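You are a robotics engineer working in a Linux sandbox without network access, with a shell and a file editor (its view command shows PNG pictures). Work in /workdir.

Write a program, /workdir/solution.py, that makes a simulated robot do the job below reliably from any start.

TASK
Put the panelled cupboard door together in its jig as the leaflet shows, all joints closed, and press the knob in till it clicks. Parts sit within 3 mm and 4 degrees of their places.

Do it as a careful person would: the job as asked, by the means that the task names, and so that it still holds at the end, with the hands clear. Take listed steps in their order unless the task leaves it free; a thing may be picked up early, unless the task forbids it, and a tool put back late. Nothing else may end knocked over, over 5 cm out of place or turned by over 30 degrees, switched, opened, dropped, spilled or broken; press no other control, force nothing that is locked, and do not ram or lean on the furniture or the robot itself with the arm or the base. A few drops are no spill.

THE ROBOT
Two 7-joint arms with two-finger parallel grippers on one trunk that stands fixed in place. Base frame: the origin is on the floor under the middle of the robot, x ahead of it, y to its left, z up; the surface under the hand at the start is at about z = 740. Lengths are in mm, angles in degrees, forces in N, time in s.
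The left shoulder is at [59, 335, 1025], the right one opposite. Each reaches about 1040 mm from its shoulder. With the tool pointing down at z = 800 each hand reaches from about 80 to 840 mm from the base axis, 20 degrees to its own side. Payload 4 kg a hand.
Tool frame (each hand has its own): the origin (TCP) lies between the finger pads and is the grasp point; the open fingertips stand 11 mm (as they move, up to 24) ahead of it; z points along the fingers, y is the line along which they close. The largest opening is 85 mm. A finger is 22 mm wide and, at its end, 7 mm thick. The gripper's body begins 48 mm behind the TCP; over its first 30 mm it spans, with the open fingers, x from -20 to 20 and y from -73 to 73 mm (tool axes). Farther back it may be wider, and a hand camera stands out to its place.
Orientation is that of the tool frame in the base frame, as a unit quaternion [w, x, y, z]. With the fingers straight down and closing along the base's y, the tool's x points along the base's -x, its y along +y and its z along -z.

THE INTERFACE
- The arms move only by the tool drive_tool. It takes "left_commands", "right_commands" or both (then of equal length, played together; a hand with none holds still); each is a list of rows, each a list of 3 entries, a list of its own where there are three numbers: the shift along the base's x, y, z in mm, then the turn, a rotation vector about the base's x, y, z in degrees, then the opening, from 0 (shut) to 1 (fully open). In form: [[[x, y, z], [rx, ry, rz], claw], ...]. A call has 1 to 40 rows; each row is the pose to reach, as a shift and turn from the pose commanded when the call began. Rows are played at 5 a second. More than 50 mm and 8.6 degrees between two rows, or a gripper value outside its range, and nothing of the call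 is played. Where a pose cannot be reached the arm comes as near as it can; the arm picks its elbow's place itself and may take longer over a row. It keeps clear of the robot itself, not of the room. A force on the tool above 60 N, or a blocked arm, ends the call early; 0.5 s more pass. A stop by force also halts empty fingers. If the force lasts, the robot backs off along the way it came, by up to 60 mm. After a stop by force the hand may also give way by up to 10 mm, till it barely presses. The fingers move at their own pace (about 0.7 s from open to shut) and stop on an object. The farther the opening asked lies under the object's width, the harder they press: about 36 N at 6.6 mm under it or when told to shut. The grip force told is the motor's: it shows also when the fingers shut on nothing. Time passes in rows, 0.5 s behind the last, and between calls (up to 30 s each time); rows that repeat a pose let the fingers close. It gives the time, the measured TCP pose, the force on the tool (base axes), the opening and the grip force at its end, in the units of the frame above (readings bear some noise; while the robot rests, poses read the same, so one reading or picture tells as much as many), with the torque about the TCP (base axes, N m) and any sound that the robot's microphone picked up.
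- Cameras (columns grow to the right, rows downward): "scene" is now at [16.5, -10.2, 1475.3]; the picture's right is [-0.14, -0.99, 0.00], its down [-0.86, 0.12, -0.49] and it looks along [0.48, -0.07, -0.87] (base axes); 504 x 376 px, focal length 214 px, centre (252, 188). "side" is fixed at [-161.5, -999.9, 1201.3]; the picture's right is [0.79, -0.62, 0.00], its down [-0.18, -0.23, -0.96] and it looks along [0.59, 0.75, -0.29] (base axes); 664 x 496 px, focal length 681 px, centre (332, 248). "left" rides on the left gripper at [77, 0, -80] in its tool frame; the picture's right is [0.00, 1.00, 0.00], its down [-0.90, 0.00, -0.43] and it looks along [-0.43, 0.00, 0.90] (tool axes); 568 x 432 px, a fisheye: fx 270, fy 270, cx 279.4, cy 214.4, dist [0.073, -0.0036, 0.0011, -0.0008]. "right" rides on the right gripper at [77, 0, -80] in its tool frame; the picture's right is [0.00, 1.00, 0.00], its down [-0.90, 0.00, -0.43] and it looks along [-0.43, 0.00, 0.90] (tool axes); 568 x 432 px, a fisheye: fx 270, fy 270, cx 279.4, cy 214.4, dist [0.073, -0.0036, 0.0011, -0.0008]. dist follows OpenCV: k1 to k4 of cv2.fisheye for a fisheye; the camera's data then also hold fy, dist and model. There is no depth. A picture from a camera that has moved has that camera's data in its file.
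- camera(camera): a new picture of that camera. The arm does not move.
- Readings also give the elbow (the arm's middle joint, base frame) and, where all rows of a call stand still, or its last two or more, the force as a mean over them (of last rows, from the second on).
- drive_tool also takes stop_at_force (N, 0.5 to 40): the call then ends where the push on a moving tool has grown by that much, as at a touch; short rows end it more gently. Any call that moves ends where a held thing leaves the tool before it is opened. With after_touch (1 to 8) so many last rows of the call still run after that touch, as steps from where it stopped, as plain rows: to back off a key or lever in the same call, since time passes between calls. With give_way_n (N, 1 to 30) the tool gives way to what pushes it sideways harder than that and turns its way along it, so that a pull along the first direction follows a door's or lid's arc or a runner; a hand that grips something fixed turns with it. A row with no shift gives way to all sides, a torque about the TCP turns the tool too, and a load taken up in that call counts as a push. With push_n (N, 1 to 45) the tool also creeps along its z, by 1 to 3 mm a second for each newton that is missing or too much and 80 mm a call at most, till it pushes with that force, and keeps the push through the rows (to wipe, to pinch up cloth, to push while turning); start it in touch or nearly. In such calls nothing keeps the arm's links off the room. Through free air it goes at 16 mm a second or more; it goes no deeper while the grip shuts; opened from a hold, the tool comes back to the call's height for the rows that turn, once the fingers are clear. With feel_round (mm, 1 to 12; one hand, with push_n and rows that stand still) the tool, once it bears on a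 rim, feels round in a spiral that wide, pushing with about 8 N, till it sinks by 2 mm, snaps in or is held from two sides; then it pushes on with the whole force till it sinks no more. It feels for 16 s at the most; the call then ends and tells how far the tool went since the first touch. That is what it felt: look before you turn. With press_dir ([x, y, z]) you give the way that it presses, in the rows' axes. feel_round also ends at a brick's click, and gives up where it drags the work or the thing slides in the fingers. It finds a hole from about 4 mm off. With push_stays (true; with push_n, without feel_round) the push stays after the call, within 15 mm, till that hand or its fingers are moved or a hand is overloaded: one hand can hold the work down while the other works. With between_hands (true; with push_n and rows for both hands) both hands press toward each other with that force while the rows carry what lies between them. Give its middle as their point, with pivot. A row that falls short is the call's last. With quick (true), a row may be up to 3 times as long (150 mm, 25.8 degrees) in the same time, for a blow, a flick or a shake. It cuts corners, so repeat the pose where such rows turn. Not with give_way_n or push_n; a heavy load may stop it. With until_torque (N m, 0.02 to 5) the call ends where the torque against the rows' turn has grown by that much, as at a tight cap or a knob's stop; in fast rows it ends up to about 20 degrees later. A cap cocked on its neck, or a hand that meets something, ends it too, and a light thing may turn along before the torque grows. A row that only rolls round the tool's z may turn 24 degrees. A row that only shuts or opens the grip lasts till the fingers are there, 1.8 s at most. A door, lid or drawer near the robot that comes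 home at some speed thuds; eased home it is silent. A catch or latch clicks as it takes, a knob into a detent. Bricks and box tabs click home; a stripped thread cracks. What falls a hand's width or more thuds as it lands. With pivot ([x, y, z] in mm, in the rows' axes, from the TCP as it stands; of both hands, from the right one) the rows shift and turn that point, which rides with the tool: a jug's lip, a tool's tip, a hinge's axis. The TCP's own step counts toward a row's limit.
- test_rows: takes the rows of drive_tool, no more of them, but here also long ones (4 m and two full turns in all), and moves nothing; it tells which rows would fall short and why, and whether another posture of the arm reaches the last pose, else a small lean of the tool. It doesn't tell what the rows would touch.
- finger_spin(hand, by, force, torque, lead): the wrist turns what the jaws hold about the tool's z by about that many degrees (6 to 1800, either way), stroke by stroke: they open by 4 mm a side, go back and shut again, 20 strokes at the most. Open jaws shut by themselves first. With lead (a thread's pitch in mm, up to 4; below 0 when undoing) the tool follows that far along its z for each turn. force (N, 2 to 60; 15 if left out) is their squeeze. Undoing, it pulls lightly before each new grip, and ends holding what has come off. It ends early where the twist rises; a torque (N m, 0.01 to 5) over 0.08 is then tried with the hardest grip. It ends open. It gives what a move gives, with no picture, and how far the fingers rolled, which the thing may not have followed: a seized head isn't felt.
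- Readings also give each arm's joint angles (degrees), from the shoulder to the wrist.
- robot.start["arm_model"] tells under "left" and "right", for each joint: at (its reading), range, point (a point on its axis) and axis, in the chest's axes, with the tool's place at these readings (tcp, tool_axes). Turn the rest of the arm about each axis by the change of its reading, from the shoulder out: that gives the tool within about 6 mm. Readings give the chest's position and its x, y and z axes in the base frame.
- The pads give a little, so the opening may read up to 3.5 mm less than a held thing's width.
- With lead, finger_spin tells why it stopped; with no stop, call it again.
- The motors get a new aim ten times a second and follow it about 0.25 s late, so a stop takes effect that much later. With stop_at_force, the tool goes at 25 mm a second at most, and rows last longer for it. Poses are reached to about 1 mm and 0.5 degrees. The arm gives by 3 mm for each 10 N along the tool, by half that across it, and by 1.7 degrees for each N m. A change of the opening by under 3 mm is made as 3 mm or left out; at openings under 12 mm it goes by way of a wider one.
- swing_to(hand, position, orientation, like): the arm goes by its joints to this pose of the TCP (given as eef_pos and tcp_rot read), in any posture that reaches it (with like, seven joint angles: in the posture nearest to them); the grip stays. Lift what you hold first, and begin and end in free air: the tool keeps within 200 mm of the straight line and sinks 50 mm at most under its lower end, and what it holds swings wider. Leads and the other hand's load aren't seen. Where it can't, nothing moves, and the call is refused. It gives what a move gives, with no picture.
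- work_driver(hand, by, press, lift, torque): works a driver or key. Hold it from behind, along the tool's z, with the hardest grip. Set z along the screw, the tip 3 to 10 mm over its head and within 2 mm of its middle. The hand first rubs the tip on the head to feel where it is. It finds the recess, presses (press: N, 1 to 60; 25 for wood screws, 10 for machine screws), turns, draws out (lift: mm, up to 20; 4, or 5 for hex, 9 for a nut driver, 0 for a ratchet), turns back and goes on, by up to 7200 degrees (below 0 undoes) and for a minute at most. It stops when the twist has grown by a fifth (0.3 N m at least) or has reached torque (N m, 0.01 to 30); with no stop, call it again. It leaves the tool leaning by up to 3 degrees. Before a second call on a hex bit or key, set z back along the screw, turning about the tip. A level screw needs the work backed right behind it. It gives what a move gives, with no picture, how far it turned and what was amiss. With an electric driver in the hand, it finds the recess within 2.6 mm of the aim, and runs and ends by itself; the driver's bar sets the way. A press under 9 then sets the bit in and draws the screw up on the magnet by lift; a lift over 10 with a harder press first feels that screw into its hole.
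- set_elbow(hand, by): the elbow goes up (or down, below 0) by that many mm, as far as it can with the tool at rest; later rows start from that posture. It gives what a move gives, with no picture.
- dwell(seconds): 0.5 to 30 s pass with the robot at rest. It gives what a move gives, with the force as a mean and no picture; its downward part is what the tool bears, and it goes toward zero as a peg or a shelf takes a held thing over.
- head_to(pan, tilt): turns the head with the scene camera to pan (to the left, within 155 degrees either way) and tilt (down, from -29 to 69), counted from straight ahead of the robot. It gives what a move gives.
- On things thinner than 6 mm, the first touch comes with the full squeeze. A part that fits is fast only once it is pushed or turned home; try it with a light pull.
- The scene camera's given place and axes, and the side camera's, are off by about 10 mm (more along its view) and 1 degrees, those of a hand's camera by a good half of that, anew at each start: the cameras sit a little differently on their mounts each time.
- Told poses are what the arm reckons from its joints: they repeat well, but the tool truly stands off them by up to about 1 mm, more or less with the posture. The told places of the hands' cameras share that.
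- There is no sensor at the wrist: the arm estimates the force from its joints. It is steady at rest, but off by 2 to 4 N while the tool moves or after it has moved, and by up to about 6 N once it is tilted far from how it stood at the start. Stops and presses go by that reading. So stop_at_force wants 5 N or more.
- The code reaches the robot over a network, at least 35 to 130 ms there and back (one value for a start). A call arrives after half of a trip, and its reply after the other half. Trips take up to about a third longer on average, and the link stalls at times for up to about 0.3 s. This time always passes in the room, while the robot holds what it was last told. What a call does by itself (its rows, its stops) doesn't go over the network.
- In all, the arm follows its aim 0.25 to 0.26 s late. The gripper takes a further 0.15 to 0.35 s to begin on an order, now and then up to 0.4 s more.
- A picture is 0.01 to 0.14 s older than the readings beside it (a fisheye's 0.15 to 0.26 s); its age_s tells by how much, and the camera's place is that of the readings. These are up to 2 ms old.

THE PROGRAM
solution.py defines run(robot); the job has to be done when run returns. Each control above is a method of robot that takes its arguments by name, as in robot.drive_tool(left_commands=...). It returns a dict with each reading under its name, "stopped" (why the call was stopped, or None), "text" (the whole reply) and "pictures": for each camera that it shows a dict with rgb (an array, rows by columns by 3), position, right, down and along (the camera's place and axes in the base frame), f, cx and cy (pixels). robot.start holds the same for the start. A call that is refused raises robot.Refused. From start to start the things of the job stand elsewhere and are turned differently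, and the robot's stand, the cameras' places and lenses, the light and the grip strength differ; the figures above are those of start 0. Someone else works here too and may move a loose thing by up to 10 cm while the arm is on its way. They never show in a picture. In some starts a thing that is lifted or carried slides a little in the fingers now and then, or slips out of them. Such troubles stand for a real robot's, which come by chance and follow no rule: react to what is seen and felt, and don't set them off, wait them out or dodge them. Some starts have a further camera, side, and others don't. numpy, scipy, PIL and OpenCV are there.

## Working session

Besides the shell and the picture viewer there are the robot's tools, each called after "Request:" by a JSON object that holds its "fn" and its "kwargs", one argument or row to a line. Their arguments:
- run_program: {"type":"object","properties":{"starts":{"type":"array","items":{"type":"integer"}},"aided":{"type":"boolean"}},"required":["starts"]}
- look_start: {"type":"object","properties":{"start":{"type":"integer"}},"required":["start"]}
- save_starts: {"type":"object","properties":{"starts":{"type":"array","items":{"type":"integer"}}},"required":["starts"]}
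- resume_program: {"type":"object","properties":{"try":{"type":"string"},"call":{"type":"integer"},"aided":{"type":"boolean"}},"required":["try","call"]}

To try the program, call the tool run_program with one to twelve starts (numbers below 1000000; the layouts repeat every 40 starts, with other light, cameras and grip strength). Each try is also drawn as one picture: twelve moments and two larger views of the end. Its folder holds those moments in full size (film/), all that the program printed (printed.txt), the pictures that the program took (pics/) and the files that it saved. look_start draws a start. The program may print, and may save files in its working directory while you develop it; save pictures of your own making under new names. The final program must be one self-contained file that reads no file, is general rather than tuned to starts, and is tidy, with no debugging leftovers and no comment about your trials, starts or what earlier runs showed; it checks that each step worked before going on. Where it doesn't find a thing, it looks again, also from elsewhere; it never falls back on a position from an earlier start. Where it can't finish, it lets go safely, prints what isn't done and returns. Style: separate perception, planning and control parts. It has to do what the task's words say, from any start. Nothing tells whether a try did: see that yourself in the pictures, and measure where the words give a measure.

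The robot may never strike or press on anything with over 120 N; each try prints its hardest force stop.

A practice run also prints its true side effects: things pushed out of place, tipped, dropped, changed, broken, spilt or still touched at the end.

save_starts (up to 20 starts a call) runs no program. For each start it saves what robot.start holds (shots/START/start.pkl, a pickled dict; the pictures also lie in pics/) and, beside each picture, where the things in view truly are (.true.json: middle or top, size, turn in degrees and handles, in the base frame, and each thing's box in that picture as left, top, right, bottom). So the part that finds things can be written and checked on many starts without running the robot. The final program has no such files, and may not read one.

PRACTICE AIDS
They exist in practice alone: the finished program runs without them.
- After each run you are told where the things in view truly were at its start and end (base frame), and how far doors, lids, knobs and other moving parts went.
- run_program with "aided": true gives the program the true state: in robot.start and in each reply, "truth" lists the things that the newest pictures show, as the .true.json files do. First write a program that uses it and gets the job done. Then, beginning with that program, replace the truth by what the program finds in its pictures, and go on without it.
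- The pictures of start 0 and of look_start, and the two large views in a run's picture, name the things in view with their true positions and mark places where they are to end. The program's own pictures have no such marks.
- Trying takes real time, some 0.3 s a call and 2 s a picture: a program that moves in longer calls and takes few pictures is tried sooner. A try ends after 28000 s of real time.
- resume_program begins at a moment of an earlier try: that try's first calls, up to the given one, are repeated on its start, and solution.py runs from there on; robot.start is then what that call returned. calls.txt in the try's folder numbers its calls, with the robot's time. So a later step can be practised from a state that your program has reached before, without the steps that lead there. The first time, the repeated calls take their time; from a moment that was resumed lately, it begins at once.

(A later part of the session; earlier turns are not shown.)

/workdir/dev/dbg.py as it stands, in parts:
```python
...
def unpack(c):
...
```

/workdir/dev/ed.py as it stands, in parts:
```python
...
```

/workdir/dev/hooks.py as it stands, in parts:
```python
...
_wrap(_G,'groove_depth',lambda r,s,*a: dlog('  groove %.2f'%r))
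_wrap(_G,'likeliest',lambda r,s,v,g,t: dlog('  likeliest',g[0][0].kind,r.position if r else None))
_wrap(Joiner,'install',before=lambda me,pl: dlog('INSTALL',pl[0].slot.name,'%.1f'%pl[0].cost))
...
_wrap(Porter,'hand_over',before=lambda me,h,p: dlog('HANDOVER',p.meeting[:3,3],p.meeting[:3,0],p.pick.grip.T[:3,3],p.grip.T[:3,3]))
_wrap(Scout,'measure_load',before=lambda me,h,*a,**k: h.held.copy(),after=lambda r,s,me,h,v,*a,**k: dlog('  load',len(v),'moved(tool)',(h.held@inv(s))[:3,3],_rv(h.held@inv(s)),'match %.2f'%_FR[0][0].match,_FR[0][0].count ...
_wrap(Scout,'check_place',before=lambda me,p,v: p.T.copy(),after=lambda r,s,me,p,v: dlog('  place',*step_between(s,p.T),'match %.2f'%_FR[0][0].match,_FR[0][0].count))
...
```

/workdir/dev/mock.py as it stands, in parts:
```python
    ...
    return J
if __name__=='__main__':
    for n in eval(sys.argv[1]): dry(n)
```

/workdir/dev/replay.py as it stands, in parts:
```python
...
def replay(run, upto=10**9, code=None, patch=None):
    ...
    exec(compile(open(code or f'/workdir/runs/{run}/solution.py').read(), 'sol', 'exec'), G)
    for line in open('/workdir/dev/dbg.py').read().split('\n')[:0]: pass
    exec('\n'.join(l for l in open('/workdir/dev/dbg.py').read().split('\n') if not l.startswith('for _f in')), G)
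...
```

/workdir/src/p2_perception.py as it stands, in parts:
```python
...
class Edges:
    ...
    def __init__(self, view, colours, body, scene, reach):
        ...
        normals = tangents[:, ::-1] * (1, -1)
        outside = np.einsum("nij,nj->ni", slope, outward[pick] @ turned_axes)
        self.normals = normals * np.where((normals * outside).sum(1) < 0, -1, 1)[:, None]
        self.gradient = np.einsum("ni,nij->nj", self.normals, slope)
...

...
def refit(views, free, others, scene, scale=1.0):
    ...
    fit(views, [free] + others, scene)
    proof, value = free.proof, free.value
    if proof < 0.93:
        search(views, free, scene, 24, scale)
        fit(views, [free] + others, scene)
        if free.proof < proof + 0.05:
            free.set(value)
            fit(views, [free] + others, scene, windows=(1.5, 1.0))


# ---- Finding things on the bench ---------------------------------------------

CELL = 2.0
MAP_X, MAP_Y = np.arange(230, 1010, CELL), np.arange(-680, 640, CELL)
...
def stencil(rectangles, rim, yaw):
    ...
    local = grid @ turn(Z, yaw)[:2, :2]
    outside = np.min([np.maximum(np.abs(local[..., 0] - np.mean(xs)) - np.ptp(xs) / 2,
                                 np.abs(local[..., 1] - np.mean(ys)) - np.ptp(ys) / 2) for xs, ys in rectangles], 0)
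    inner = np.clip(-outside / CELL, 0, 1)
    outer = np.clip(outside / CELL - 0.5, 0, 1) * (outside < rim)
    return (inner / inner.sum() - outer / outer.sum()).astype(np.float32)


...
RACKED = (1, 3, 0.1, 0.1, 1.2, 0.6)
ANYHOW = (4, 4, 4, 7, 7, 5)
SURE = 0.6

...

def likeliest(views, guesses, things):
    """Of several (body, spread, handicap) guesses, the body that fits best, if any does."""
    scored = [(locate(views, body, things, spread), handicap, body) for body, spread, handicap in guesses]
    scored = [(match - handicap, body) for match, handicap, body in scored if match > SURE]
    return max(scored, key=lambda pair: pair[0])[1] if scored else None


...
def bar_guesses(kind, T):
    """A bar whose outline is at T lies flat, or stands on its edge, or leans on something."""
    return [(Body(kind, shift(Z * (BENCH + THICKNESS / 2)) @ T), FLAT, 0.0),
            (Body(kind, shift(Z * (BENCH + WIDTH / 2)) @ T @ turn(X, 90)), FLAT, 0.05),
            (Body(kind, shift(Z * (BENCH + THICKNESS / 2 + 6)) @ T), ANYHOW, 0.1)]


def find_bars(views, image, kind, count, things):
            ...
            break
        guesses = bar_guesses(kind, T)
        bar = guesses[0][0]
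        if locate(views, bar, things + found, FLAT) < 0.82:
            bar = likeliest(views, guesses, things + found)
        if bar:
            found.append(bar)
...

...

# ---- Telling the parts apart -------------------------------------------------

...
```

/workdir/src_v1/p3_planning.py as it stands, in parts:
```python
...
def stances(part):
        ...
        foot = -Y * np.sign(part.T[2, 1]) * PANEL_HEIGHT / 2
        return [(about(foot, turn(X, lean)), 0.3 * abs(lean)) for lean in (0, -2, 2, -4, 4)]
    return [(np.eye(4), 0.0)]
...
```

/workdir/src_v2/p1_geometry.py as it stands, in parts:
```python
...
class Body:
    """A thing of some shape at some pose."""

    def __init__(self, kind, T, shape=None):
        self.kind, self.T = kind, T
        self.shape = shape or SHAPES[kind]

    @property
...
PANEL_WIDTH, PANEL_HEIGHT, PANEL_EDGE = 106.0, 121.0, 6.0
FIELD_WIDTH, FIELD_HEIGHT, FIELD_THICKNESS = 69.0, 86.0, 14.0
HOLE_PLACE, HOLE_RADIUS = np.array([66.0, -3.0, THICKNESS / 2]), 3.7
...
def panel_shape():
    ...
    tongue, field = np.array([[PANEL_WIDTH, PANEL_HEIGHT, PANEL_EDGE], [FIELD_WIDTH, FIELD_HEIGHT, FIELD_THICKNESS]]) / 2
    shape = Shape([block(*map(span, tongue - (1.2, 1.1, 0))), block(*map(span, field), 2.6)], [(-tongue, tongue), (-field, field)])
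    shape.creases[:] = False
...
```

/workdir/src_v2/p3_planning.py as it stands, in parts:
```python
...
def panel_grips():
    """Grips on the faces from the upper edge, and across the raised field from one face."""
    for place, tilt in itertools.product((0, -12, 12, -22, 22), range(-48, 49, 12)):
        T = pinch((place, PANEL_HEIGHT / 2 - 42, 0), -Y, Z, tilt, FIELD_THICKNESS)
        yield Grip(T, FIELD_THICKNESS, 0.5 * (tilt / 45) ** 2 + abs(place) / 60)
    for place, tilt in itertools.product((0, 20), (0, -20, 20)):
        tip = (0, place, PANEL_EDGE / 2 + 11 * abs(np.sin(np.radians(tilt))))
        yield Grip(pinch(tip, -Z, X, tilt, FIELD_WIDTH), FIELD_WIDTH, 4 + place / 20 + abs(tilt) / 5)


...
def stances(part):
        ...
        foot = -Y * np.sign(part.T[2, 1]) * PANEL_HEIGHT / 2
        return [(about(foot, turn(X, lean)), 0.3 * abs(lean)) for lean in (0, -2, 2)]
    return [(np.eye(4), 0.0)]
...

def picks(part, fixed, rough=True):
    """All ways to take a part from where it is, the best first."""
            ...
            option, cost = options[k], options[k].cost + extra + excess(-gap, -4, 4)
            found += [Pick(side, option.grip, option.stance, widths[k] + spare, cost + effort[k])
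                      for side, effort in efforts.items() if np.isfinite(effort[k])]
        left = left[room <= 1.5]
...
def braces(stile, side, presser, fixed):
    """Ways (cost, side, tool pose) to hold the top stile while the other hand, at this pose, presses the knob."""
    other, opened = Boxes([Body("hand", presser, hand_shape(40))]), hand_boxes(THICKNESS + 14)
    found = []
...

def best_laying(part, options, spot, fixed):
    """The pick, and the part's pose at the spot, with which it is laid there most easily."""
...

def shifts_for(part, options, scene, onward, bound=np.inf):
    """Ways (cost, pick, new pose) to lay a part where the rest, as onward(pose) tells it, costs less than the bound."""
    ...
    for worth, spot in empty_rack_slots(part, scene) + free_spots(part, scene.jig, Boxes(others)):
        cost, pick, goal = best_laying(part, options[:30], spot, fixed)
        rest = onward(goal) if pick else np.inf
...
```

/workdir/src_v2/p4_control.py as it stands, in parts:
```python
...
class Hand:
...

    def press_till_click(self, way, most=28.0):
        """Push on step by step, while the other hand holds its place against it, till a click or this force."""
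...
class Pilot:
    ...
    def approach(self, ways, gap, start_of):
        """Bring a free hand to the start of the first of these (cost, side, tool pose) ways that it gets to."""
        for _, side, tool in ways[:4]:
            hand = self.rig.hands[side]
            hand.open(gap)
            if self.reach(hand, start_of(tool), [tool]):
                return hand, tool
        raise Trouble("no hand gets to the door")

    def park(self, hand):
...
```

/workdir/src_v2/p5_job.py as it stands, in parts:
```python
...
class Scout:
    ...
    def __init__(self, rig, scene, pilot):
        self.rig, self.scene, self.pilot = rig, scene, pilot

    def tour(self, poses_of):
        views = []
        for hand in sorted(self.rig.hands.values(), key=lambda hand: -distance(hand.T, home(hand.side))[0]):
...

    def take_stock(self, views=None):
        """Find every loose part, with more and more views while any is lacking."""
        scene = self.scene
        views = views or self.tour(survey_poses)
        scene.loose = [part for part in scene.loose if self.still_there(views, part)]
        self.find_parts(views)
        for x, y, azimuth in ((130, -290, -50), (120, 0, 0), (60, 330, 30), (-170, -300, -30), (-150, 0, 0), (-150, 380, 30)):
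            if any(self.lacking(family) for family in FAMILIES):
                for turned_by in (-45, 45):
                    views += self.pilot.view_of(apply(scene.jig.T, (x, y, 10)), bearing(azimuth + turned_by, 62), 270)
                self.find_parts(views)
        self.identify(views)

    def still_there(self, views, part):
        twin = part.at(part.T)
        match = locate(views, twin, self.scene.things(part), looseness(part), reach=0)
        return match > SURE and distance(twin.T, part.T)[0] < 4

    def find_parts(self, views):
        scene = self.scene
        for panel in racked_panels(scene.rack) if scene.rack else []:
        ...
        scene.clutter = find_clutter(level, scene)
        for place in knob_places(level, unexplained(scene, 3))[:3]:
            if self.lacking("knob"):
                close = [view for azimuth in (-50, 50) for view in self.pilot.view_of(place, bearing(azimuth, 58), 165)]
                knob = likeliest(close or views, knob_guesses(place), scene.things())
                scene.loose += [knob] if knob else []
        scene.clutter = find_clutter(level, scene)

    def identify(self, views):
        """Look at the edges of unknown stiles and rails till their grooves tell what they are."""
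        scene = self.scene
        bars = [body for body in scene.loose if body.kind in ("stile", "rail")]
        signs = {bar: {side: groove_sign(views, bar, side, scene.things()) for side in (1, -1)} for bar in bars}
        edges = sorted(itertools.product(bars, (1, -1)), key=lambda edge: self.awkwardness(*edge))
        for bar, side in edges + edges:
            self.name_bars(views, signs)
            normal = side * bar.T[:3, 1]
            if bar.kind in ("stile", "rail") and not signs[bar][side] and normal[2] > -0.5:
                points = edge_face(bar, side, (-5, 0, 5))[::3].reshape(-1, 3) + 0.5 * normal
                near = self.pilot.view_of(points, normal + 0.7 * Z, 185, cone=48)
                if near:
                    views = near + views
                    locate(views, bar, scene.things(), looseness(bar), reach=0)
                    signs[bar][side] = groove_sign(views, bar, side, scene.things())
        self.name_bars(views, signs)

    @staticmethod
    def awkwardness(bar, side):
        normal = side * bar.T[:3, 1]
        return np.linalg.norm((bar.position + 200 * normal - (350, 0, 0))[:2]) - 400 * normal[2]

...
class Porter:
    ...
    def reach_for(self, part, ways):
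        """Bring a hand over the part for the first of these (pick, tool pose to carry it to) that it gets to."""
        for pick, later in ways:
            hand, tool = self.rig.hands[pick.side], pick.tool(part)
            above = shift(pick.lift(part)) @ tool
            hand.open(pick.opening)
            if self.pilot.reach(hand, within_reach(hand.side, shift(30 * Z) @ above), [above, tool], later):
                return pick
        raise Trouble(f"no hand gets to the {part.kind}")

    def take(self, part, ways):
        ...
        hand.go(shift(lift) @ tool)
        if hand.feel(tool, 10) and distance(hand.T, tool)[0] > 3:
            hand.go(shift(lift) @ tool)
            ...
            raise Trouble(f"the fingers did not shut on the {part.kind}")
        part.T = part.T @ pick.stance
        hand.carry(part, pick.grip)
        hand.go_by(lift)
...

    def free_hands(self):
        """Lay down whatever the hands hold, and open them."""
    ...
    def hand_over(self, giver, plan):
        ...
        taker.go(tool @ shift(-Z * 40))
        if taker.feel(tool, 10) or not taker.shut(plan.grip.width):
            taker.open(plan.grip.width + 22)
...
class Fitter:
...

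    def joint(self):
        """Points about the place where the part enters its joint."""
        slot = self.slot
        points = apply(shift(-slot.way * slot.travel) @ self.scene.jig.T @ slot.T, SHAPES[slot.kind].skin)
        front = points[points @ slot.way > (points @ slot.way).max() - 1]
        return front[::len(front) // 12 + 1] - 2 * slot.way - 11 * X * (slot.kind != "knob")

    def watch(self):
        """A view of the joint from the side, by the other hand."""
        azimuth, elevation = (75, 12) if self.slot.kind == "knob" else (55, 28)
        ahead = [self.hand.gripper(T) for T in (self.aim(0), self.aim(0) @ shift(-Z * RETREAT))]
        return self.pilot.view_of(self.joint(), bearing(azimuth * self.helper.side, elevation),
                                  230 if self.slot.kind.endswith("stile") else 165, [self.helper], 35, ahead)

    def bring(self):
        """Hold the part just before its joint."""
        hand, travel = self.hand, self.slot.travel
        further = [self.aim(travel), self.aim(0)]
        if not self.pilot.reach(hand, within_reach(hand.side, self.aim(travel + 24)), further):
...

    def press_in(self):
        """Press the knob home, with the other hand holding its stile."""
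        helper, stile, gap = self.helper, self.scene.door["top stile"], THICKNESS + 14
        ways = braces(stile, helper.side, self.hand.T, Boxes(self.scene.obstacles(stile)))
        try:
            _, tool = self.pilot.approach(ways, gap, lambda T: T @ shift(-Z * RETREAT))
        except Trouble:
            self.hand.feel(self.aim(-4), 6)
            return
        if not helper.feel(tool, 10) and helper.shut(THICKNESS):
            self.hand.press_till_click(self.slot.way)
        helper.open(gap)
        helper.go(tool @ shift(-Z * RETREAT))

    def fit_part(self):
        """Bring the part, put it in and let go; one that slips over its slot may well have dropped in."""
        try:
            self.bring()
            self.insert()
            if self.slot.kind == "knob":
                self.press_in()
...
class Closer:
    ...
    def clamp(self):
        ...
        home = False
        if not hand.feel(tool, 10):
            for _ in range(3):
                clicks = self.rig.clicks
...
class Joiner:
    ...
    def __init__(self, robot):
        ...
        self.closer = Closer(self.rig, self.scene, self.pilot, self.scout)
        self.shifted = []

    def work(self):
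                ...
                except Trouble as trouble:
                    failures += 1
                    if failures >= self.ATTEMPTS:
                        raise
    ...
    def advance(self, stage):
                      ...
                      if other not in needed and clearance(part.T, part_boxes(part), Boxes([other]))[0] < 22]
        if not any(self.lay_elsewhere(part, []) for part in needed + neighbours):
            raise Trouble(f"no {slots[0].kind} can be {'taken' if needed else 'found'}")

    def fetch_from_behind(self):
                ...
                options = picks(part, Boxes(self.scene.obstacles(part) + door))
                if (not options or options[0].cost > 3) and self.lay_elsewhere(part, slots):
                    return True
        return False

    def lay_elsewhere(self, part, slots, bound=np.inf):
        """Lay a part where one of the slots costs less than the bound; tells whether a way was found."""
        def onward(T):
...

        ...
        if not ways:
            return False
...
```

```bash
cd /workdir && cat > /tmp/e.py <<'E'
exec(open('/workdir/dev/ed.py').read())
cut('p','    proof, value = free.proof, free.value','\n\n# ---- Finding things on the bench','''    proof, value = free.proof, free.value
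    search(views, free, scene, 24, scale)
    fit(views, [free] + others, scene)
    if free.proof < proof + 0.04:
        free.set(value)
        fit(views, [free] + others, scene, windows=(1.5, 1.0))
''')
sub('p','''# ---- Telling the parts apart ''','''# ---- Finding a part that lies anyhow -----------------------------------------

VOXEL = 3.0


def edge_distances(rgb):
    """For each pixel, how many pixels away the nearest edge is."""
    layers = np.dstack([rgb.mean(-1), rgb[..., 0] - rgb[..., 2]])
    scale = 1000 / 8 / (cv2.blur(layers[..., 0], (5, 5))[..., None] + 25)
    dx, dy = ((cv2.Sobel(layers, -1, *order) * scale).astype(np.int16) for order in ((1, 0), (0, 1)))
    return cv2.distanceTransform(255 - cv2.Canny(dx, dy, 14, 28, L2gradient=True), cv2.DIST_L2, 5)


class Volume:
    """The space over the bench about a place: where all views leave room for wood, and where they show edges."""

    def __init__(self, views, place, radius, things, dark):
        counts = 3 * np.ceil(np.array([2 * radius, 2 * radius, 190]) / VOXEL / 3).astype(int)
        self.corner = np.r_[place[:2] - radius, BENCH - 1.5 * VOXEL]
        points = self.corner + VOXEL * np.moveaxis(np.indices(counts), 0, -1)
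        witnesses, denials, edges = np.zeros((3, *counts), np.float32)
        for view in views:
            coarse, pixels, rgb = points[1::3, 1::3, 1::3], view.project(points), view.colours(0.9)
            seen = view.sees(coarse.reshape(-1, 3)).reshape(coarse.shape[:3])
            seen = ndimage.binary_erosion(seen, border_value=1)
            seen[seen] = view.sees(coarse[seen] + Z * VOXEL, things)
            seen = seen.repeat(3, 0).repeat(3, 1).repeat(3, 2)
            wood = warmth(rgb) * np.clip((redness(rgb) - 0.56) / 0.06, 0, 1) if dark else warmth(rgb)
            size = np.linalg.norm(points - view.T[:3, 3], axis=-1) / view.focal[0]
            witnesses += seen
            denials += seen * np.clip(1 - 2 * lookup(cv2.dilate(wood, None), pixels), 0, 1)
            edges += seen * np.exp(-(lookup(edge_distances(rgb), pixels) * size / 2.2) ** 2)
        depth = np.min([outside(points, body) for body in things] + [points[..., 2] - BENCH], 0)
        self.room = np.where(depth < -1, -1, np.where(witnesses > 1, np.exp(-denials), 0.4)).astype(np.float32)
        self.fresh = (depth > 3) * (witnesses > 1) * ndimage.maximum_filter(self.room, 2)
        self.edges = self.fresh * (edges / (witnesses + 1)) ** 2

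    def read(self, field, rotations, places, points):
        """The mean of a field over the points of a body, for each of many poses."""
        cells = (rotations @ points.T + (places - self.corner)[..., None]) / VOXEL
        return ndimage.map_coordinates(field, cells.transpose(1, 0, 2), order=1).mean(1)

    def poses(self, shape, count=8):
        """The poses at which a shape lies best in the wood and on the edges, as (score, pose)."""
        random = np.random.default_rng(0)
        rims = shape.points[random.permutation(len(shape.points))[:70]]
        inner = random.uniform(*np.percentile(shape.skin, (0, 100), axis=0), (3000, 3))
        inner = inner[np.any([solid.holds(inner) for solid in shape.solids], 0)][:40]
        weights = (self.fresh * ndimage.gaussian_filter(self.edges, 5)).ravel().astype(float) + 1e-12
        cells = random.choice(len(weights), 200000, p=weights / weights.sum())
        places = self.corner + VOXEL * np.column_stack(np.unravel_index(cells, self.room.shape))
        rotations = Rotation.random(len(cells), random).as_matrix()
        scores = self.read(self.room, rotations, places, inner[:16])
        for blur, step, kept in ((2.0, 8.0, 2500), (1.0, 4.0, 800), (0.4, 1.5, 250)):
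            edges = ndimage.gaussian_filter(self.edges, blur) * (1 + blur) ** 1.5

            def score(rotations, places):
                return self.read(edges, rotations, places, rims) + 0.5 * self.read(self.room, rotations, places, inner)

            best = np.argsort(-scores)[:kept]
            rotations, places = rotations[best], places[best]
            scores = score(rotations, places)
            for _ in range(40):
                steps = random.normal(size=(kept, 6)) * step * random.uniform(0.1, 1, (kept, 1))
                tried = Rotation.from_rotvec(steps[:, 3:] * 1.6 / shape.radius).as_matrix() @ rotations, places + steps[:, :3]
                new = score(*tried)
                better = new > scores
                rotations[better], places[better], scores[better] = tried[0][better], tried[1][better], new[better]
        found = []
        for k in np.argsort(-scores):
            T = pose(rotations[k], places[k])
            if len(found) < count and all(outside(apply(T, rims), Body("part", other, shape)).max() > 5 for _, other in found):
                found.append((float(scores[k]), T))
        return found


def outside(points, body):
    """How far the points lie outside a body's boxes; below zero they are within."""
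    local = apply(inv(body.T), points)
    return np.min([np.maximum(low - local, local - high).max(-1) for low, high in body.shape.boxes], 0)


def find_stray(views, kind, place, things):
    """A part of this kind near a place, however it lies or leans; None if none is made out."""
    shape = SHAPES[kind]
    views = nearest_views(views, Body(kind, shift(np.r_[place[:2], BENCH + 40])), things, 12)
    guesses = Volume(views, place, shape.radius + 85, things, kind == "knob").poses(shape)
    return likeliest(views, [(Body(kind, T), (1.5, 1.5, 1.5) + (150 / shape.radius,) * 3, -score) for score, T in guesses], things)


# ---- Telling the parts apart ''')
sub('p',"    outside = np.min([np.maximum(np.abs(local[..., 0]","    beyond = np.min([np.maximum(np.abs(local[..., 0]")
sub('p',"                                 np.abs(local[..., 1] - np.mean(ys)) - np.ptp(ys) / 2) for xs","                                np.abs(local[..., 1] - np.mean(ys)) - np.ptp(ys) / 2) for xs")
sub('p',"np.clip(-outside / CELL, 0, 1)","np.clip(-beyond / CELL, 0, 1)")
sub('p',"np.clip(outside / CELL - 0.5, 0, 1) * (outside < rim)","np.clip(beyond / CELL - 0.5, 0, 1) * (beyond < rim)")
sub('p',"""        outside = np.einsum("nij,nj->ni", slope, outward[pick] @ turned_axes)
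        self.normals = normals * np.where((normals * outside)""","""        away = np.einsum("nij,nj->ni", slope, outward[pick] @ turned_axes)
        self.normals = normals * np.where((normals * away)""")
E
python /tmp/e.py; cat > dev/grab.py <<'E'
"""grab(run, upto): pickle the scene and the views of the latest take_stock call"""
import sys; sys.path.insert(0,'/workdir/dev')
from replay import *
import pickle
def pack(V,sc):
    def B(b): return (b.kind,b.T.copy(),b.shape.boxes.copy())
    return dict(views=[dict(mount=v.lens.mount.copy(),gains=v.lens.gains.copy(),hands=[B(b) for b in v.hands],raw=v.raw,told=v.told,focal=v.focal,centre=v.centre,dist=v.dist) for v in V],
      things=[B(b) for b in sc.things()],door=list(sc.door),part=B(sc.jig))
if __name__=='__main__':
    run,upto=sys.argv[1],int(sys.argv[2])
    G=replay(run,upto,patch="_LAST=[]\n_wrap(Scout,'find_parts',after=lambda r,s,me,v: _LAST.__setitem__(slice(None),[list(v)]))")
    pickle.dump(pack(G['_LAST'][0],G['J'].scene),open(f'/tmp/g_{run}_{upto}.pkl','wb'))
E
(python dev/grab.py 020_start43 533 &  python dev/grab.py 020_start49 95; wait) 2>&1 | tail -3
cat > /tmp/s.py <<'E'
exec(open('/workdir/dev/dbg.py').read())
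V,_,sc=unpack(pickle.load(open('/tmp/g_020_start43_533.pkl','rb'))); sc.loose.pop()
_l=locate
def locate(v,b,*a,**k):
    T=b.T; m=_l(v,b,*a,**k); print('   ',T[:3,3],'->',b.position,b.T[2,:3],'%.2f'%m); return m
_p=Volume.poses
def poses(s,*a):
    r=_p(s,*a); print('  scores',[round(x,2) for x,_ in r]); return r[:3]
Volume.poses=poses
t=time.time(); b=find_stray(V,'panel',np.array([563,-315,0.]),sc.things()); print(len(V),b and b.position,time.time()-t)
V,_,sc=unpack(pickle.load(open('/tmp/g_020_start49_95.pkl','rb'))); sc.loose.pop()
for p in sc.loose[::2]+sc.loose[-1:]:
    t=time.time(); b=find_stray(V,p.kind.split()[-1],p.position+(30,-20,0),sc.things(p)); print(p.kind,p.position,b and b.position,time.time()-t)
E
python /tmp/s.py
```

```text
Looking again, since the panel slipped out of the right hand.
Looking again, since no panel can be found.
Looking again, since no panel can be found.Traceback (most recent call last):
  File "/tmp/s.py", line 10, in <module>
    t=time.time(); b=find_stray(V,'panel',np.array([563,-315,0.]),sc.things()); print(len(V),b and b.position,time.time()-t)
                     ~~~~~~~~~~^^^^^^^^^^^^^^^^^^^^^^^^^^^^^^^^^^^^^^^^^^^^^^^
  File "<string>", line 618, in find_stray
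  File "<string>", line 563, in __init__
  File "<string>", line 542, in edge_distances
cv2.error: OpenCV(4.12.0) /io/opencv/modules/imgproc/src/canny.cpp:864: error: (-215:Assertion failed) _dx.type() == CV_16SC1 || _dx.type() == CV_16SC3 in function 'Canny'
```

```bash
cd /workdir && cat > /tmp/e.py <<'E'
exec(open('/workdir/dev/ed.py').read())
sub('p','''    layers = np.dstack([rgb.mean(-1), rgb[..., 0] - rgb[..., 2]])
    scale = 1000 / 8 / (cv2.blur(layers[..., 0], (5, 5))[..., None] + 25)
    dx, dy = ((cv2.Sobel(layers, -1, *order) * scale).astype(np.int16) for order in ((1, 0), (0, 1)))
''','''    scale = 1000 / 8 / (cv2.blur(rgb.mean(-1), (5, 5))[..., None] + 25)
    dx, dy = ((cv2.Sobel(rgb, -1, *order) * scale).astype(np.int16) for order in ((1, 0), (0, 1)))
''')
E
python /tmp/e.py; python /tmp/s.py
```

```text
  scores [0.87, 0.83, 0.81, 0.8, 0.8, 0.8, 0.8, 0.79]
    [ 563.98 -335.89  807.94] -> [ 563.53 -336.81  809.71] [-0. -1. -0.] 0.64
    [ 563.7  -335.21  809.33] -> [ 563.29 -337.1   809.36] [ 0. -1.  0.] 0.68
    [ 558.94 -335.3   809.04] -> [ 562.19 -336.99  809.91] [-0.    1.    0.01] 0.63
20 [ 563.29 -337.1   809.36] 6.534111738204956
  scores [0.97, 0.95, 0.95, 0.94, 0.92, 0.92, 0.91, 0.91]
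    [ 612.22 -312.76  828.9 ] -> [ 613.03 -312.08  824.93] [ 0.02  1.   -0.02] 0.54
    [ 613.48 -317.31  822.28] -> [ 613.19 -317.97  821.6 ] [-0.66 -0.75  0.02] 0.37
    [ 612.78 -315.03  820.48] -> [ 612.74 -313.92  819.49] [ 0.66  0.75 -0.03] 0.40
panel [ 613.82 -315.33  808.49] None 5.806556463241577
  scores [0.83, 0.82, 0.82, 0.82, 0.81, 0.8, 0.8, 0.79]
    [634.11 309.54 750.59] -> [634.62 309.43 749.37] [0.   0.01 1.  ] 0.98
    [636.07 310.33 758.99] -> [634.24 312.07 756.58] [-0.   -0.56 -0.83] 0.77
    [634.72 309.34 753.44] -> [634.65 309.34 751.14] [0.   0.2  0.98] 0.76
plain stile [634.72 309.32 750.  ] [634.62 309.43 749.37] 9.801068305969238
  scores [0.84, 0.84, 0.83, 0.82, 0.82, 0.82, 0.82, 0.82]
    [ 580.99 -326.24  842.94] -> [ 579.64 -325.73  842.82] [0.75 0.02 0.66] 0.36
    [ 410.4  -422.84  817.88] -> [ 408.51 -425.26  818.41] [ 0.94  0.02 -0.33] 0.52
    [ 578.06 -327.95  845.76] -> [ 576.36 -327.77  843.98] [ 0.79 -0.17  0.59] 0.34
end rail [ 446.68 -278.12  750.  ] None 4.837429046630859
  scores [1.03, 0.99, 0.99, 0.99, 0.98, 0.98, 0.96, 0.95]
    [ 794.78 -144.77  751.79] -> [ 797.48 -145.32  748.56] [ 0.   -0.02 -1.  ] 0.92
    [ 795.94 -145.52  754.  ] -> [ 794.9  -144.95  754.08] [ 0.01  0.29 -0.96] 0.73
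    [ 796.06 -146.54  755.08] -> [ 794.61 -144.88  754.46] [ 0.01  0.29 -0.96] 0.72
middle rail [ 796.57 -145.18  750.  ] [ 797.48 -145.32  748.56] 5.648392677307129
  scores [0.99, 0.97, 0.95, 0.95, 0.94, 0.92]
    [681.64 -10.77 753.25] -> [682.29 -11.13 752.76] [-0.25 -0.74 -0.63] 0.95
    [680.78 -10.53 755.47] -> [681.91 -11.19 753.45] [-0.27 -0.64 -0.72] 0.95
    [682.46  -8.99 751.8 ] -> [680.92  -8.98 751.32] [ 0.89 -0.26 -0.37] 0.47
knob [682.12 -11.17 753.23] [682.29 -11.13 752.76] 3.803175449371338
```

```bash
cd /workdir && cat > /tmp/e.py <<'E'
exec(open('/workdir/dev/ed.py').read())
# geometry
sub('g','FIELD_WIDTH, FIELD_HEIGHT, FIELD_THICKNESS = 69.0, 86.0, 14.0','FIELD_WIDTH, FIELD_HEIGHT, FIELD_THICKNESS = 72.0, 89.0, 14.0')
sub('g','block(*map(span, field), 2.6)], [(-tongue, tongue), (-field, field)])','block(*map(span, field - (1.5, 1.5, 0)), 2.6)],\n                  [(-tongue, tongue), (-field, field)])')
sub('g','''    """A thing of some shape at some pose."""
''','''    """A thing of some shape at some pose, and the tool poses at which taking it has failed."""
''')
sub('g','        self.shape = shape or SHAPES[kind]\n','        self.shape, self.setbacks = shape or SHAPES[kind], []\n')
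# planning
sub('n','for lean in (0, -2, 2)]','for lean in (0, -2, 2, -4, 4)]')
sub('n','''        yield Grip(T, FIELD_THICKNESS, 0.5 * (tilt / 45) ** 2 + abs(place) / 60)
''','''        yield Grip(T, FIELD_THICKNESS, 0.5 * (tilt / 45) ** 2 + abs(place) / 60)
    for place, tilt in itertools.product((0, 28), (0, -24, 24)):
        T = pinch((PANEL_WIDTH / 2 - 40, place, 0), -X, Z, tilt, FIELD_THICKNESS)
        yield Grip(T, FIELD_THICKNESS, 1 + 0.5 * (tilt / 45) ** 2)
''')
sub('n','"""Grips on the faces from the upper edge, and across','"""Grips on the faces from the upper edge or a side, and across')
sub('n','''            found += [Pick(side, option.grip, option.stance, widths[k] + spare, cost + effort[k])
                      for side, effort in efforts.items() if np.isfinite(effort[k])]''','''            found += [Pick(side, option.grip, option.stance, min(widths[k] + spare, FULL_GAP),
                           cost + effort[k] + 3 * setbacks_at(part, side, tools[k]))
                      for side, effort in efforts.items() if np.isfinite(effort[k])]''')
sub('n','''def picks(part, fixed, rough=True):''','''def setbacks_at(part, side, tool):
    """How often this hand has failed to take the part in much this way."""
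    return sum(side == failed and np.less(distance(tool, T), (30, 22)).all() for failed, T in part.setbacks)


def picks(part, fixed, rough=True):''')
cut('n','def best_laying(','def shifts_for(','''def layings(part, pick, spot):
    """The poses at a spot in which the part can be laid with this pick's grip, the hand pointing down."""
    poses = [spot @ way for way in resting_ways(part)]
    return [T for T, tool in zip(poses, poses @ pick.grip.T) if tool[2, 2] < -0.5 and abs(tool[2, 1]) < 0.3]


def best_laying(part, options, spot, fixed):
    """The pick, and the part's pose at the spot, with which it is laid there most easily."""
    best, tried = (np.inf, None, None), 0
    for pick in options:
        if pick.cost >= best[0] or tried >= 30:
            break
        poses = layings(part, pick, spot)
        tried += bool(poses)
        for T in poses:
            cost = pick.cost + placing_cost(pick.side, pick.grip, shift(Z) @ T, -Z, 20, fixed)
            if cost < best[0]:
                best = (cost, pick, T)
    return best


''')
sub('n','best_laying(part, options[:30], spot, fixed)','best_laying(part, options, spot, fixed)')
s=open('/workdir/src/p3_planning.py').read()
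s+='''

# ---- Pushing a part that cannot be gripped -----------------------------------

SHOVE = 34.0


def shoving_ways(part, scene):
    """The level directions (cost, direction) in which a part is free to slide to a handier place, the best first."""
    others = Boxes(body for body in scene.obstacles(part) if body is not scene.bench)
    fixed, found = Boxes(scene.obstacles(part)), []
    for heading in range(0, 360, 20):
        way = turn(Z, heading)[:3, 0]
        path = sweep(shift(Z) @ part.T, SHOVE * way, 8)
        room = clearance(path, part_boxes(part), others, 40)
        nearest = apply(path[-1], part.shape.skin)[:, 0].min() - scene.jig.position[0]
        if room.min() > min(room[0], 3) - 1.5 and nearest > 50 - BRINK:
            cost = min([pick.cost for pick in picks(part.at(path[-1]), fixed)[:1]] + [8.0])
            found.append((cost + (room[0] - room[-1]) / 12, way))
    return sorted(found, key=lambda option: option[0])


def shoves(part, scene):
    """Ways (cost, side, tool pose, direction) to set the shut fingertips behind a part and push it, the best first."""
    fixed, own, fingers = Boxes(scene.obstacles(part)), part_boxes(part, part.T), hand_boxes(0)
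    top, found = apply(part.T, part.shape.skin)[:, 2].max(), []
    leans = [np.eye(4)] + [turn(axis, angle) for axis in (X, Y) for angle in (-20, 20, -40, 40)]
    for worth, way in shoving_ways(part, scene)[:8]:
        heights = [height for height in BENCH + np.array([3, PLATE + 2, RACK_TOP + 3, JIG_TOP + 3]) if height < top - 8]
        for height, roll, lean in itertools.product(heights, range(0, 360, 90), leans):
            tool = frame(way, -Z) @ lean @ turn(Z, roll)
            corners = apply(tool, [(x, y, fingertip(0)) for x in span(11) for y in span(7.5)])
            tool = shift(np.r_[part.position[:2], height] - np.r_[corners.mean(0)[:2], corners[:, 2].min()]) @ tool
            behind = sweep(tool, -way * (part.shape.radius + 40), 2.5)
            tool = behind[np.argmax(clearance(behind, fingers, own, 5) > 3)]
            path = np.concatenate([sweep(tool, Z * RETREAT, 14), sweep(tool, way * (SHOVE + 3), 14)])
            room = min(clearance(path, fingers, fixed, 6).min(), clearance(path[:5], fingers, own, 6).min())
            if room > 1.5:
                cost = worth + (height - BENCH) / 15 + (1 - lean[2, 2]) * 4 + excess(-room, -5, 4)
                found += [(cost + strain(side, path).max() + 3 * setbacks_at(part, side, tool), side, tool, way)
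                          for side in (LEFT, RIGHT)]
    return sorted((option for option in found if np.isfinite(option[0])), key=lambda option: option[0])
'''
open('/workdir/src/p3_planning.py','w').write(s)
# control
sub('c','''    def press_till_click(''','''    def ease_to(self, goal, force=10.0):
        """Go to a pose by feel; tells whether the way was free.  The force is coarse, so one stop is not believed."""
        return any(not self.feel(goal, force) or distance(self.T, goal)[0] < 3 for _ in range(2))

    def press_till_click(''')
sub('c','''        """Bring a free hand to the start of the first of these (cost, side, tool pose) ways that it gets to."""
        for _, side, tool in ways[:4]:
            hand = self.rig.hands[side]
            hand.open(gap)
            if self.reach(hand, start_of(tool), [tool]):
                return hand, tool
        raise Trouble("no hand gets to the door")
''','''        """Bring a free hand to the start of the first of these (cost, side, tool pose, ...) ways that it gets to."""
        tried = []
        for _, side, tool, *rest in ways:
            if len(tried) < 5 and all(side != other or distance(tool, T)[1] > 22 for other, T in tried):
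                tried.append((side, tool))
                hand = self.rig.hands[side]
                hand.open(gap)
                if self.reach(hand, start_of(tool), [tool]):
                    return hand, tool, *rest
        raise Trouble("no hand gets to its place")
''')
# job
cut('j','    def take_stock(self','    def still_there(','''    def take_stock(self, views=None):
        """Find every loose part, with more and more views while any is lacking."""
        scene = self.scene
        views = views or self.tour(survey_poses)
        gone = [part for part in scene.loose if not self.still_there(views, part)]
        scene.loose = [part for part in scene.loose if part not in gone]
        self.lost, self.searched = gone + self.lost, []
        self.find_parts(views)
        self.find_strays(views)
        for x, y, azimuth in ((130, -290, -50), (120, 0, 0), (60, 330, 30), (-170, -300, -30), (-150, 0, 0), (-150, 380, 30)):
            if any(self.lacking(family) for family in FAMILIES):
                for turned_by in (-45, 45):
                    views += self.pilot.view_of(apply(scene.jig.T, (x, y, 10)), bearing(azimuth + turned_by, 62), 270)
                self.find_parts(views)
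        self.find_strays(views)
        self.lost = [part for part in self.lost if self.lacking(part.kind.split()[-1])]
        self.fixtures = self.fixtures or scene.clutter
        self.identify(views)

''')
sub('j','''        self.rig, self.scene, self.pilot = rig, scene, pilot

    def tour''','''        self.rig, self.scene, self.pilot = rig, scene, pilot
        self.lost, self.searched, self.fixtures = [], [], []

    def tour''')
cut('j','        for place in knob_places(level','    def identify(','''        for place in knob_places(level, unexplained(scene, 3))[:3]:
            if self.lacking("knob") and self.unsearched("blot", place, 20):
                close = [view for azimuth in (-50, 50) for view in self.pilot.view_of(place, bearing(azimuth, 58), 165)]
                knob = likeliest(close or views, knob_guesses(place), scene.things())
                scene.loose += [knob] if knob else []
        scene.clutter = find_clutter(level, scene)

    def unsearched(self, what, place, apart):
        """Tells, once only, that this place has not been searched for this."""
        new = all(what != other or np.linalg.norm((place - there)[:2]) > apart for other, there in self.searched)
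        self.searched += [(what, place)] * new
        return new

    def find_strays(self, views):
        """Look closely for lacking parts where they were last known, and wherever something new lies."""
        scene = self.scene
        for family in FAMILIES:
            new = [body for body in scene.clutter if all(outside(body.position + Z, old) > 0 for old in self.fixtures)]
            for body in [part for part in self.lost if part.kind.endswith(family)] + new[:4]:
                place = np.r_[body.position[:2], BENCH + 25]
                if self.lacking(family) and self.unsearched(family, place, 50):
                    for azimuth, elevation in ((0, 45), (-75, 42), (-150, 70), (150, 70), (75, 42)):
                        views += self.pilot.view_of(place, bearing(azimuth, elevation), 170 + SHAPES[family].radius / 2)
                    part = find_stray(views, family, place, scene.things(), self.fixtures)
                    if part:
                        scene.loose.append(part)
                        scene.clutter = find_clutter(Slice(views, BENCH + 16, scene.things()), scene)

''')
sub('j','''        for pick, later in ways:
            hand, tool = self.rig.hands[pick.side], pick.tool(part)
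            above = shift(pick.lift(part)) @ tool
            hand.open(pick.opening)
            if self.pilot.reach(hand, within_reach(hand.side, shift(30 * Z) @ above), [above, tool], later):
                return pick
''','''        earlier = len(part.setbacks)
        for (pick, later), setbacks in [(way, setbacks_at(part, way[0].side, way[0].tool(part))) for way in ways]:
            hand, tool = self.rig.hands[pick.side], pick.tool(part)
            if setbacks_at(part, hand.side, tool) == setbacks and len(part.setbacks) < earlier + 4:
                part.setbacks.append((hand.side, tool))
                above = shift(pick.lift(part)) @ tool
                hand.open(pick.opening)
                if self.pilot.reach(hand, within_reach(hand.side, shift(30 * Z) @ above), [above, tool], later):
                    return pick
''')
sub('j','        if hand.feel(tool, 10) and distance(hand.T, tool)[0] > 3:','        if not hand.ease_to(tool):')
sub('j','        part.T = part.T @ pick.stance\n','        part.T, part.setbacks = part.T @ pick.stance, []\n')
sub('j','        if taker.feel(tool, 10) or not taker.shut','        if not taker.ease_to(tool) or not taker.shut')
sub('j','        if not hand.feel(tool, 10):\n            for _ in range(3)','        if hand.ease_to(tool):\n            for _ in range(3)')
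sub('j','''    def free_hands(self):''','''    def shove(self, part):
        """Push a part that cannot be gripped to where it has more room; tells whether there was a way."""
        ways = shoves(part, self.scene)
        if ways:
            hand, tool, way = self.pilot.approach(ways, 1.0, lambda T: shift(RETREAT * Z) @ T)
            part.setbacks.append((hand.side, tool))
            self.scout.check_place(part, [hand.look()])
            if hand.ease_to(tool, 8):
                hand.ease_to(shift(way * (SHOVE + 3)) @ tool, 7)
                hand.go_by(-3 * way)
            hand.go(shift(RETREAT * Z) @ hand.aim)
            self.scout.take_stock()
        return bool(ways)

    def free_hands(self):''')
cut('j','    def joint(self):','    def bring(self):','''    def joint(self):
        """Points about the place where the part enters its joint; of a stile, about the end nearer the other hand."""
        slot = self.slot
        points = apply(shift(-slot.way * slot.travel) @ self.scene.jig.T @ slot.T, SHAPES[slot.kind].skin)
        front = points[points @ slot.way > (points @ slot.way).max() - 1]
        if slot.kind.endswith("stile"):
            front = front[self.helper.side * (front[:, 1] - self.scene.jig.position[1]) > 60] + 14 * Z
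        return front[::len(front) // 12 + 1] - 2 * slot.way - 11 * X * (slot.kind != "knob")

    def watch(self):
        """A view of the joint from the side, by the other hand."""
        family = self.slot.kind.split()[-1]
        azimuth, elevation = {"knob": (75, 12), "stile": (28, 28)}.get(family, (55, 28))
        ahead = [self.hand.gripper(T) for T in (self.aim(0), self.aim(0) @ shift(-Z * RETREAT))]
        return self.pilot.view_of(self.joint(), bearing(azimuth * self.helper.side, elevation),
                                  185 if family == "stile" else 165, [self.helper], 35, ahead)

''')
cut('j','    def press_in(self):','    def fit_part(','''    def press_in(self):
        """Press the knob home, with the other hand holding its stile; failing that, only firmly to the catch."""
        helper, stile, gap = self.helper, self.scene.door["top stile"], THICKNESS + 16
        ways = braces(stile, helper.side, self.hand.T, Boxes(self.scene.obstacles(stile)))
        for _ in range(3):
            try:
                _, tool = self.pilot.approach(ways, gap, lambda T: T @ shift(-Z * RETREAT))
            except Trouble:
                break
            braced = helper.ease_to(tool) and helper.shut(THICKNESS)
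            if braced:
                self.hand.press_till_click(self.slot.way)
            helper.open(gap)
            helper.go(tool @ shift(-Z * RETREAT))
            if braced:
                return
            ways = [way for way in ways if distance(way[2], tool)[0] > 25]
        self.hand.feel(self.aim(-4), 6)

''')
sub('n','hand_boxes(THICKNESS + 14)','hand_boxes(THICKNESS + 16)')
sub('j','''                    failures += 1
                    if failures >= self.ATTEMPTS:''','''                    failures += 0.5 if isinstance(trouble, Slip) else 1
                    if failures >= self.ATTEMPTS:''')
sub('j','''        if not any(self.lay_elsewhere(part, []) for part in needed + neighbours):
''','''        if not (any(self.lay_elsewhere(part, []) for part in needed + neighbours) or any(map(self.shove, needed))):
''')
sub('j','''                if (not options or options[0].cost > 3) and self.lay_elsewhere(part, slots):
                    return True
        return False
''','''                if (not options or options[0].cost > 3) and self.lay_elsewhere(part, slots):
                    return True
                if not options and self.shove(part):
                    return True
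        return False

    def shove(self, part):
        """Push a part aside, unless that has been tried often enough; tells whether it was pushed."""
        family = part.kind.split()[-1]
        if self.shoved.count(family) >= 5:
            return False
        self.shoved.append(family)
        return self.porter.shove(part)
''')
sub('j','        self.shifted = []\n','        self.shifted, self.shoved = [], []\n')
sub('j','        plans = plans[:4]\n','')
sub('j','shifts_for(part, options, self.scene, onward, bound)[:4] if','shifts_for(part, options, self.scene, onward, bound) if')
sub('p','def find_stray(views, kind, place, things):','def find_stray(views, kind, place, things, fixtures):')
sub('p','shape.radius + 85, things, kind == "knob")','shape.radius + 85, things + fixtures, kind == "knob")')
sub('p','''    """A bar whose outline is at T lies flat, or stands on its edge, or leans on something."""''','''    """A bar whose outline is at T lies flat, or stands on its edge."""''')
sub('p',''' @ turn(X, 90)), FLAT, 0.05),
            (Body(kind, shift(Z * (BENCH + THICKNESS / 2 + 6)) @ T), ANYHOW, 0.1)]''',''' @ turn(X, 90)), FLAT, 0.05)]''')
sub('p','''        guesses = bar_guesses(kind, T)
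        bar = guesses[0][0]
        if locate(views, bar, things + found, FLAT) < 0.82:
            bar = likeliest(views, guesses, things + found)
''','''        bar = likeliest(views, bar_guesses(kind, T), things + found, 0.78)
''')
sub('p','def likeliest(views, guesses, things):','def likeliest(views, guesses, things, least=SURE):')
sub('p','for match, handicap, body in scored if match > SURE]','for match, handicap, body in scored if match > least]')
sub('p','ANYHOW = (4, 4, 4, 7, 7, 5)\n','')
E
python /tmp/e.py; cat >> dev/hooks.py <<'E'

_wrap(Porter,'shove',before=lambda me,p: dlog('SHOVE',p.kind,p.position))
_wrap(Pilot,'approach',after=lambda r,s,*a: dlog('  approach',r[0].name,r[1][:3,3],r[1][:3,2],r[1][:3,1],*r[2:]))
_wrap(_G,'find_stray',after=lambda r,s,v,k,p,*a: dlog('STRAY',k,p[:2],r and (r.position,r.T[2,:3])))
E
sed -i "s/'match %.2f'%_FR\[0\]\[0\].match,_FR\[0\]\[0\].count,'err'/'match %.2f %.2f'%(_FR[0][0].match,_FR[0][0].proof),_FR[0][0].count,'err'/" dev/hooks.py
sed -i "s/^_wrap(_G,'likeliest',lambda r,s,v,g,t: /_wrap(_G,'likeliest',lambda r,s,v,g,t,*a: g[0][0].kind=='knob' and /" dev/hooks.py
grep -h "match" runs/020_*/log.txt | grep -c place; cat dev/snap.py; cat > dev/mock_extra.py <<'E'
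def _sh(me,part,J=J,_o=Porter.__dict__.get('_shove0') or Porter.shove):
    w=shoves(part,me.scene); r=_o(me,part)
    if r: part.T=shift(w[0][3]*SHOVE*0.8)@part.T
    return r
if not hasattr(Porter,'_shove0'): Porter._shove0=Porter.shove
Porter.shove=_sh
E
python dev/build.py; (timeout 550 python dev/mock.py "[24,11,28,4]" > /tmp/mA.txt 2>&1 &) ; timeout 550 python dev/mock.py "[1,5,36,14,15,18]" > /tmp/mB.txt 2>&1; cat /tmp/mA.txt /tmp/mB.txt | cut -c1-260
```

```text
71
def _snapshot(J):
    sc = J.scene
    B = lambda b: b and (b.kind, b.T.tolist(), None if b.kind in SHAPES else b.shape.boxes.tolist())
    return dict(jig=B(sc.jig), rack=B(sc.rack), furniture=[B(b) for b in sc.furniture], clutter=[B(b) for b in sc.clutter],
                loose=[B(b) for b in sc.loose], door={n: B(b) for n, b in sc.door.items()},
                hands={s: (h.lens.mount.tolist(), h.lens.gains.tolist(), h.claw, h.aim.tolist()) for s, h in J.rig.hands.items()})
def _restore(rig, sc, S):
    B = lambda b: b and Body(b[0], np.array(b[1]), b[2] and Shape([block(*zip(*x)) for x in b[2]], has_edges=False))
    sc.jig, sc.rack = B(S['jig']), B(S['rack'])
    for k in ('furniture', 'clutter', 'loose'): setattr(sc, k, [B(b) for b in S[k]])
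    sc.door = {n: B(b) for n, b in S['door'].items()}
    for s, (m, g, c, a) in S['hands'].items():
        h = rig.hands[s]; h.lens.mount, h.lens.gains, h.claw, h.aim = np.array(m), np.array(g, np.float32), c, np.array(a)
2788 lines
24 clock 218 swings 34 cpu 79 lays [] hand 1 noway 14 nopost 0 costs ['2.5', '0.1', '0.5', '1.7', '0.0'] ['TROUBLE no hand gets to the panel '] FAIL no hand gets to the panel
11 clock 406 swings 60 cpu 39 lays ['knob'] hand 2 noway 8 nopost 0 costs ['2.5', '0.6', '0.6', '1.0', '0.0', '0.0', '2.5'] ['TROUBLE the left hand finds no way to [428.   5. 803.] '] FAIL the left hand finds no way to [428.   5. 803.]
28 clock 105 swings 15 cpu 20 lays ['middle rail'] hand 1 noway 3 nopost 0 costs ['2.0'] ['TROUBLE the right hand finds no way to [480.  15. 798.] '] FAIL the right hand finds no way to [480.  15. 798.]
4 clock 486 swings 69 cpu 28 lays ['knob'] hand 3 noway 5 nopost 0 costs ['2.5', '0.0', '0.1', '0.3', '1.2', '10.7', '3.0', '0.0'] [] 
1 clock 527 swings 79 cpu 36 lays ['knob'] hand 2 noway 4 nopost 0 costs ['2.5', '0.0', '0.1', '0.9', '0.0', '0.1', '2.6', '0.0'] [] 
5 clock 441 swings 58 cpu 20 lays ['knob'] hand 2 noway 3 nopost 0 costs ['2.0', '0.0', '0.5', '0.6', '0.0', '0.1', '2.5', '0.0'] [] 
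36 clock 476 swings 68 cpu 71 lays [] hand 2 noway 7 nopost 0 costs ['1.9', '0.0', '0.2', '1.5', '0.2', '1.4', '2.9'] ['TROUBLE no knob can be taken '] FAIL no knob can be taken
14 clock 497 swings 71 cpu 40 lays ['end rail', 'knob'] hand 2 noway 5 nopost 0 costs ['2.4', '0.0', '0.1', '0.2', '0.1', '0.8', '2.7', '0.0'] [] 
15 clock 447 swings 62 cpu 15 lays ['knob'] hand 2 noway 3 nopost 0 costs ['2.3', '0.0', '0.3', '0.8', '0.1', '0.8', '2.2', '0.0'] [] 
18 clock 451 swings 63 cpu 16 lays ['knob'] hand 2 noway 4 nopost 0 costs ['2.5', '0.1', '0.2', '1.0', '0.0', '0.0', '2.5', '0.0'] [] 
```

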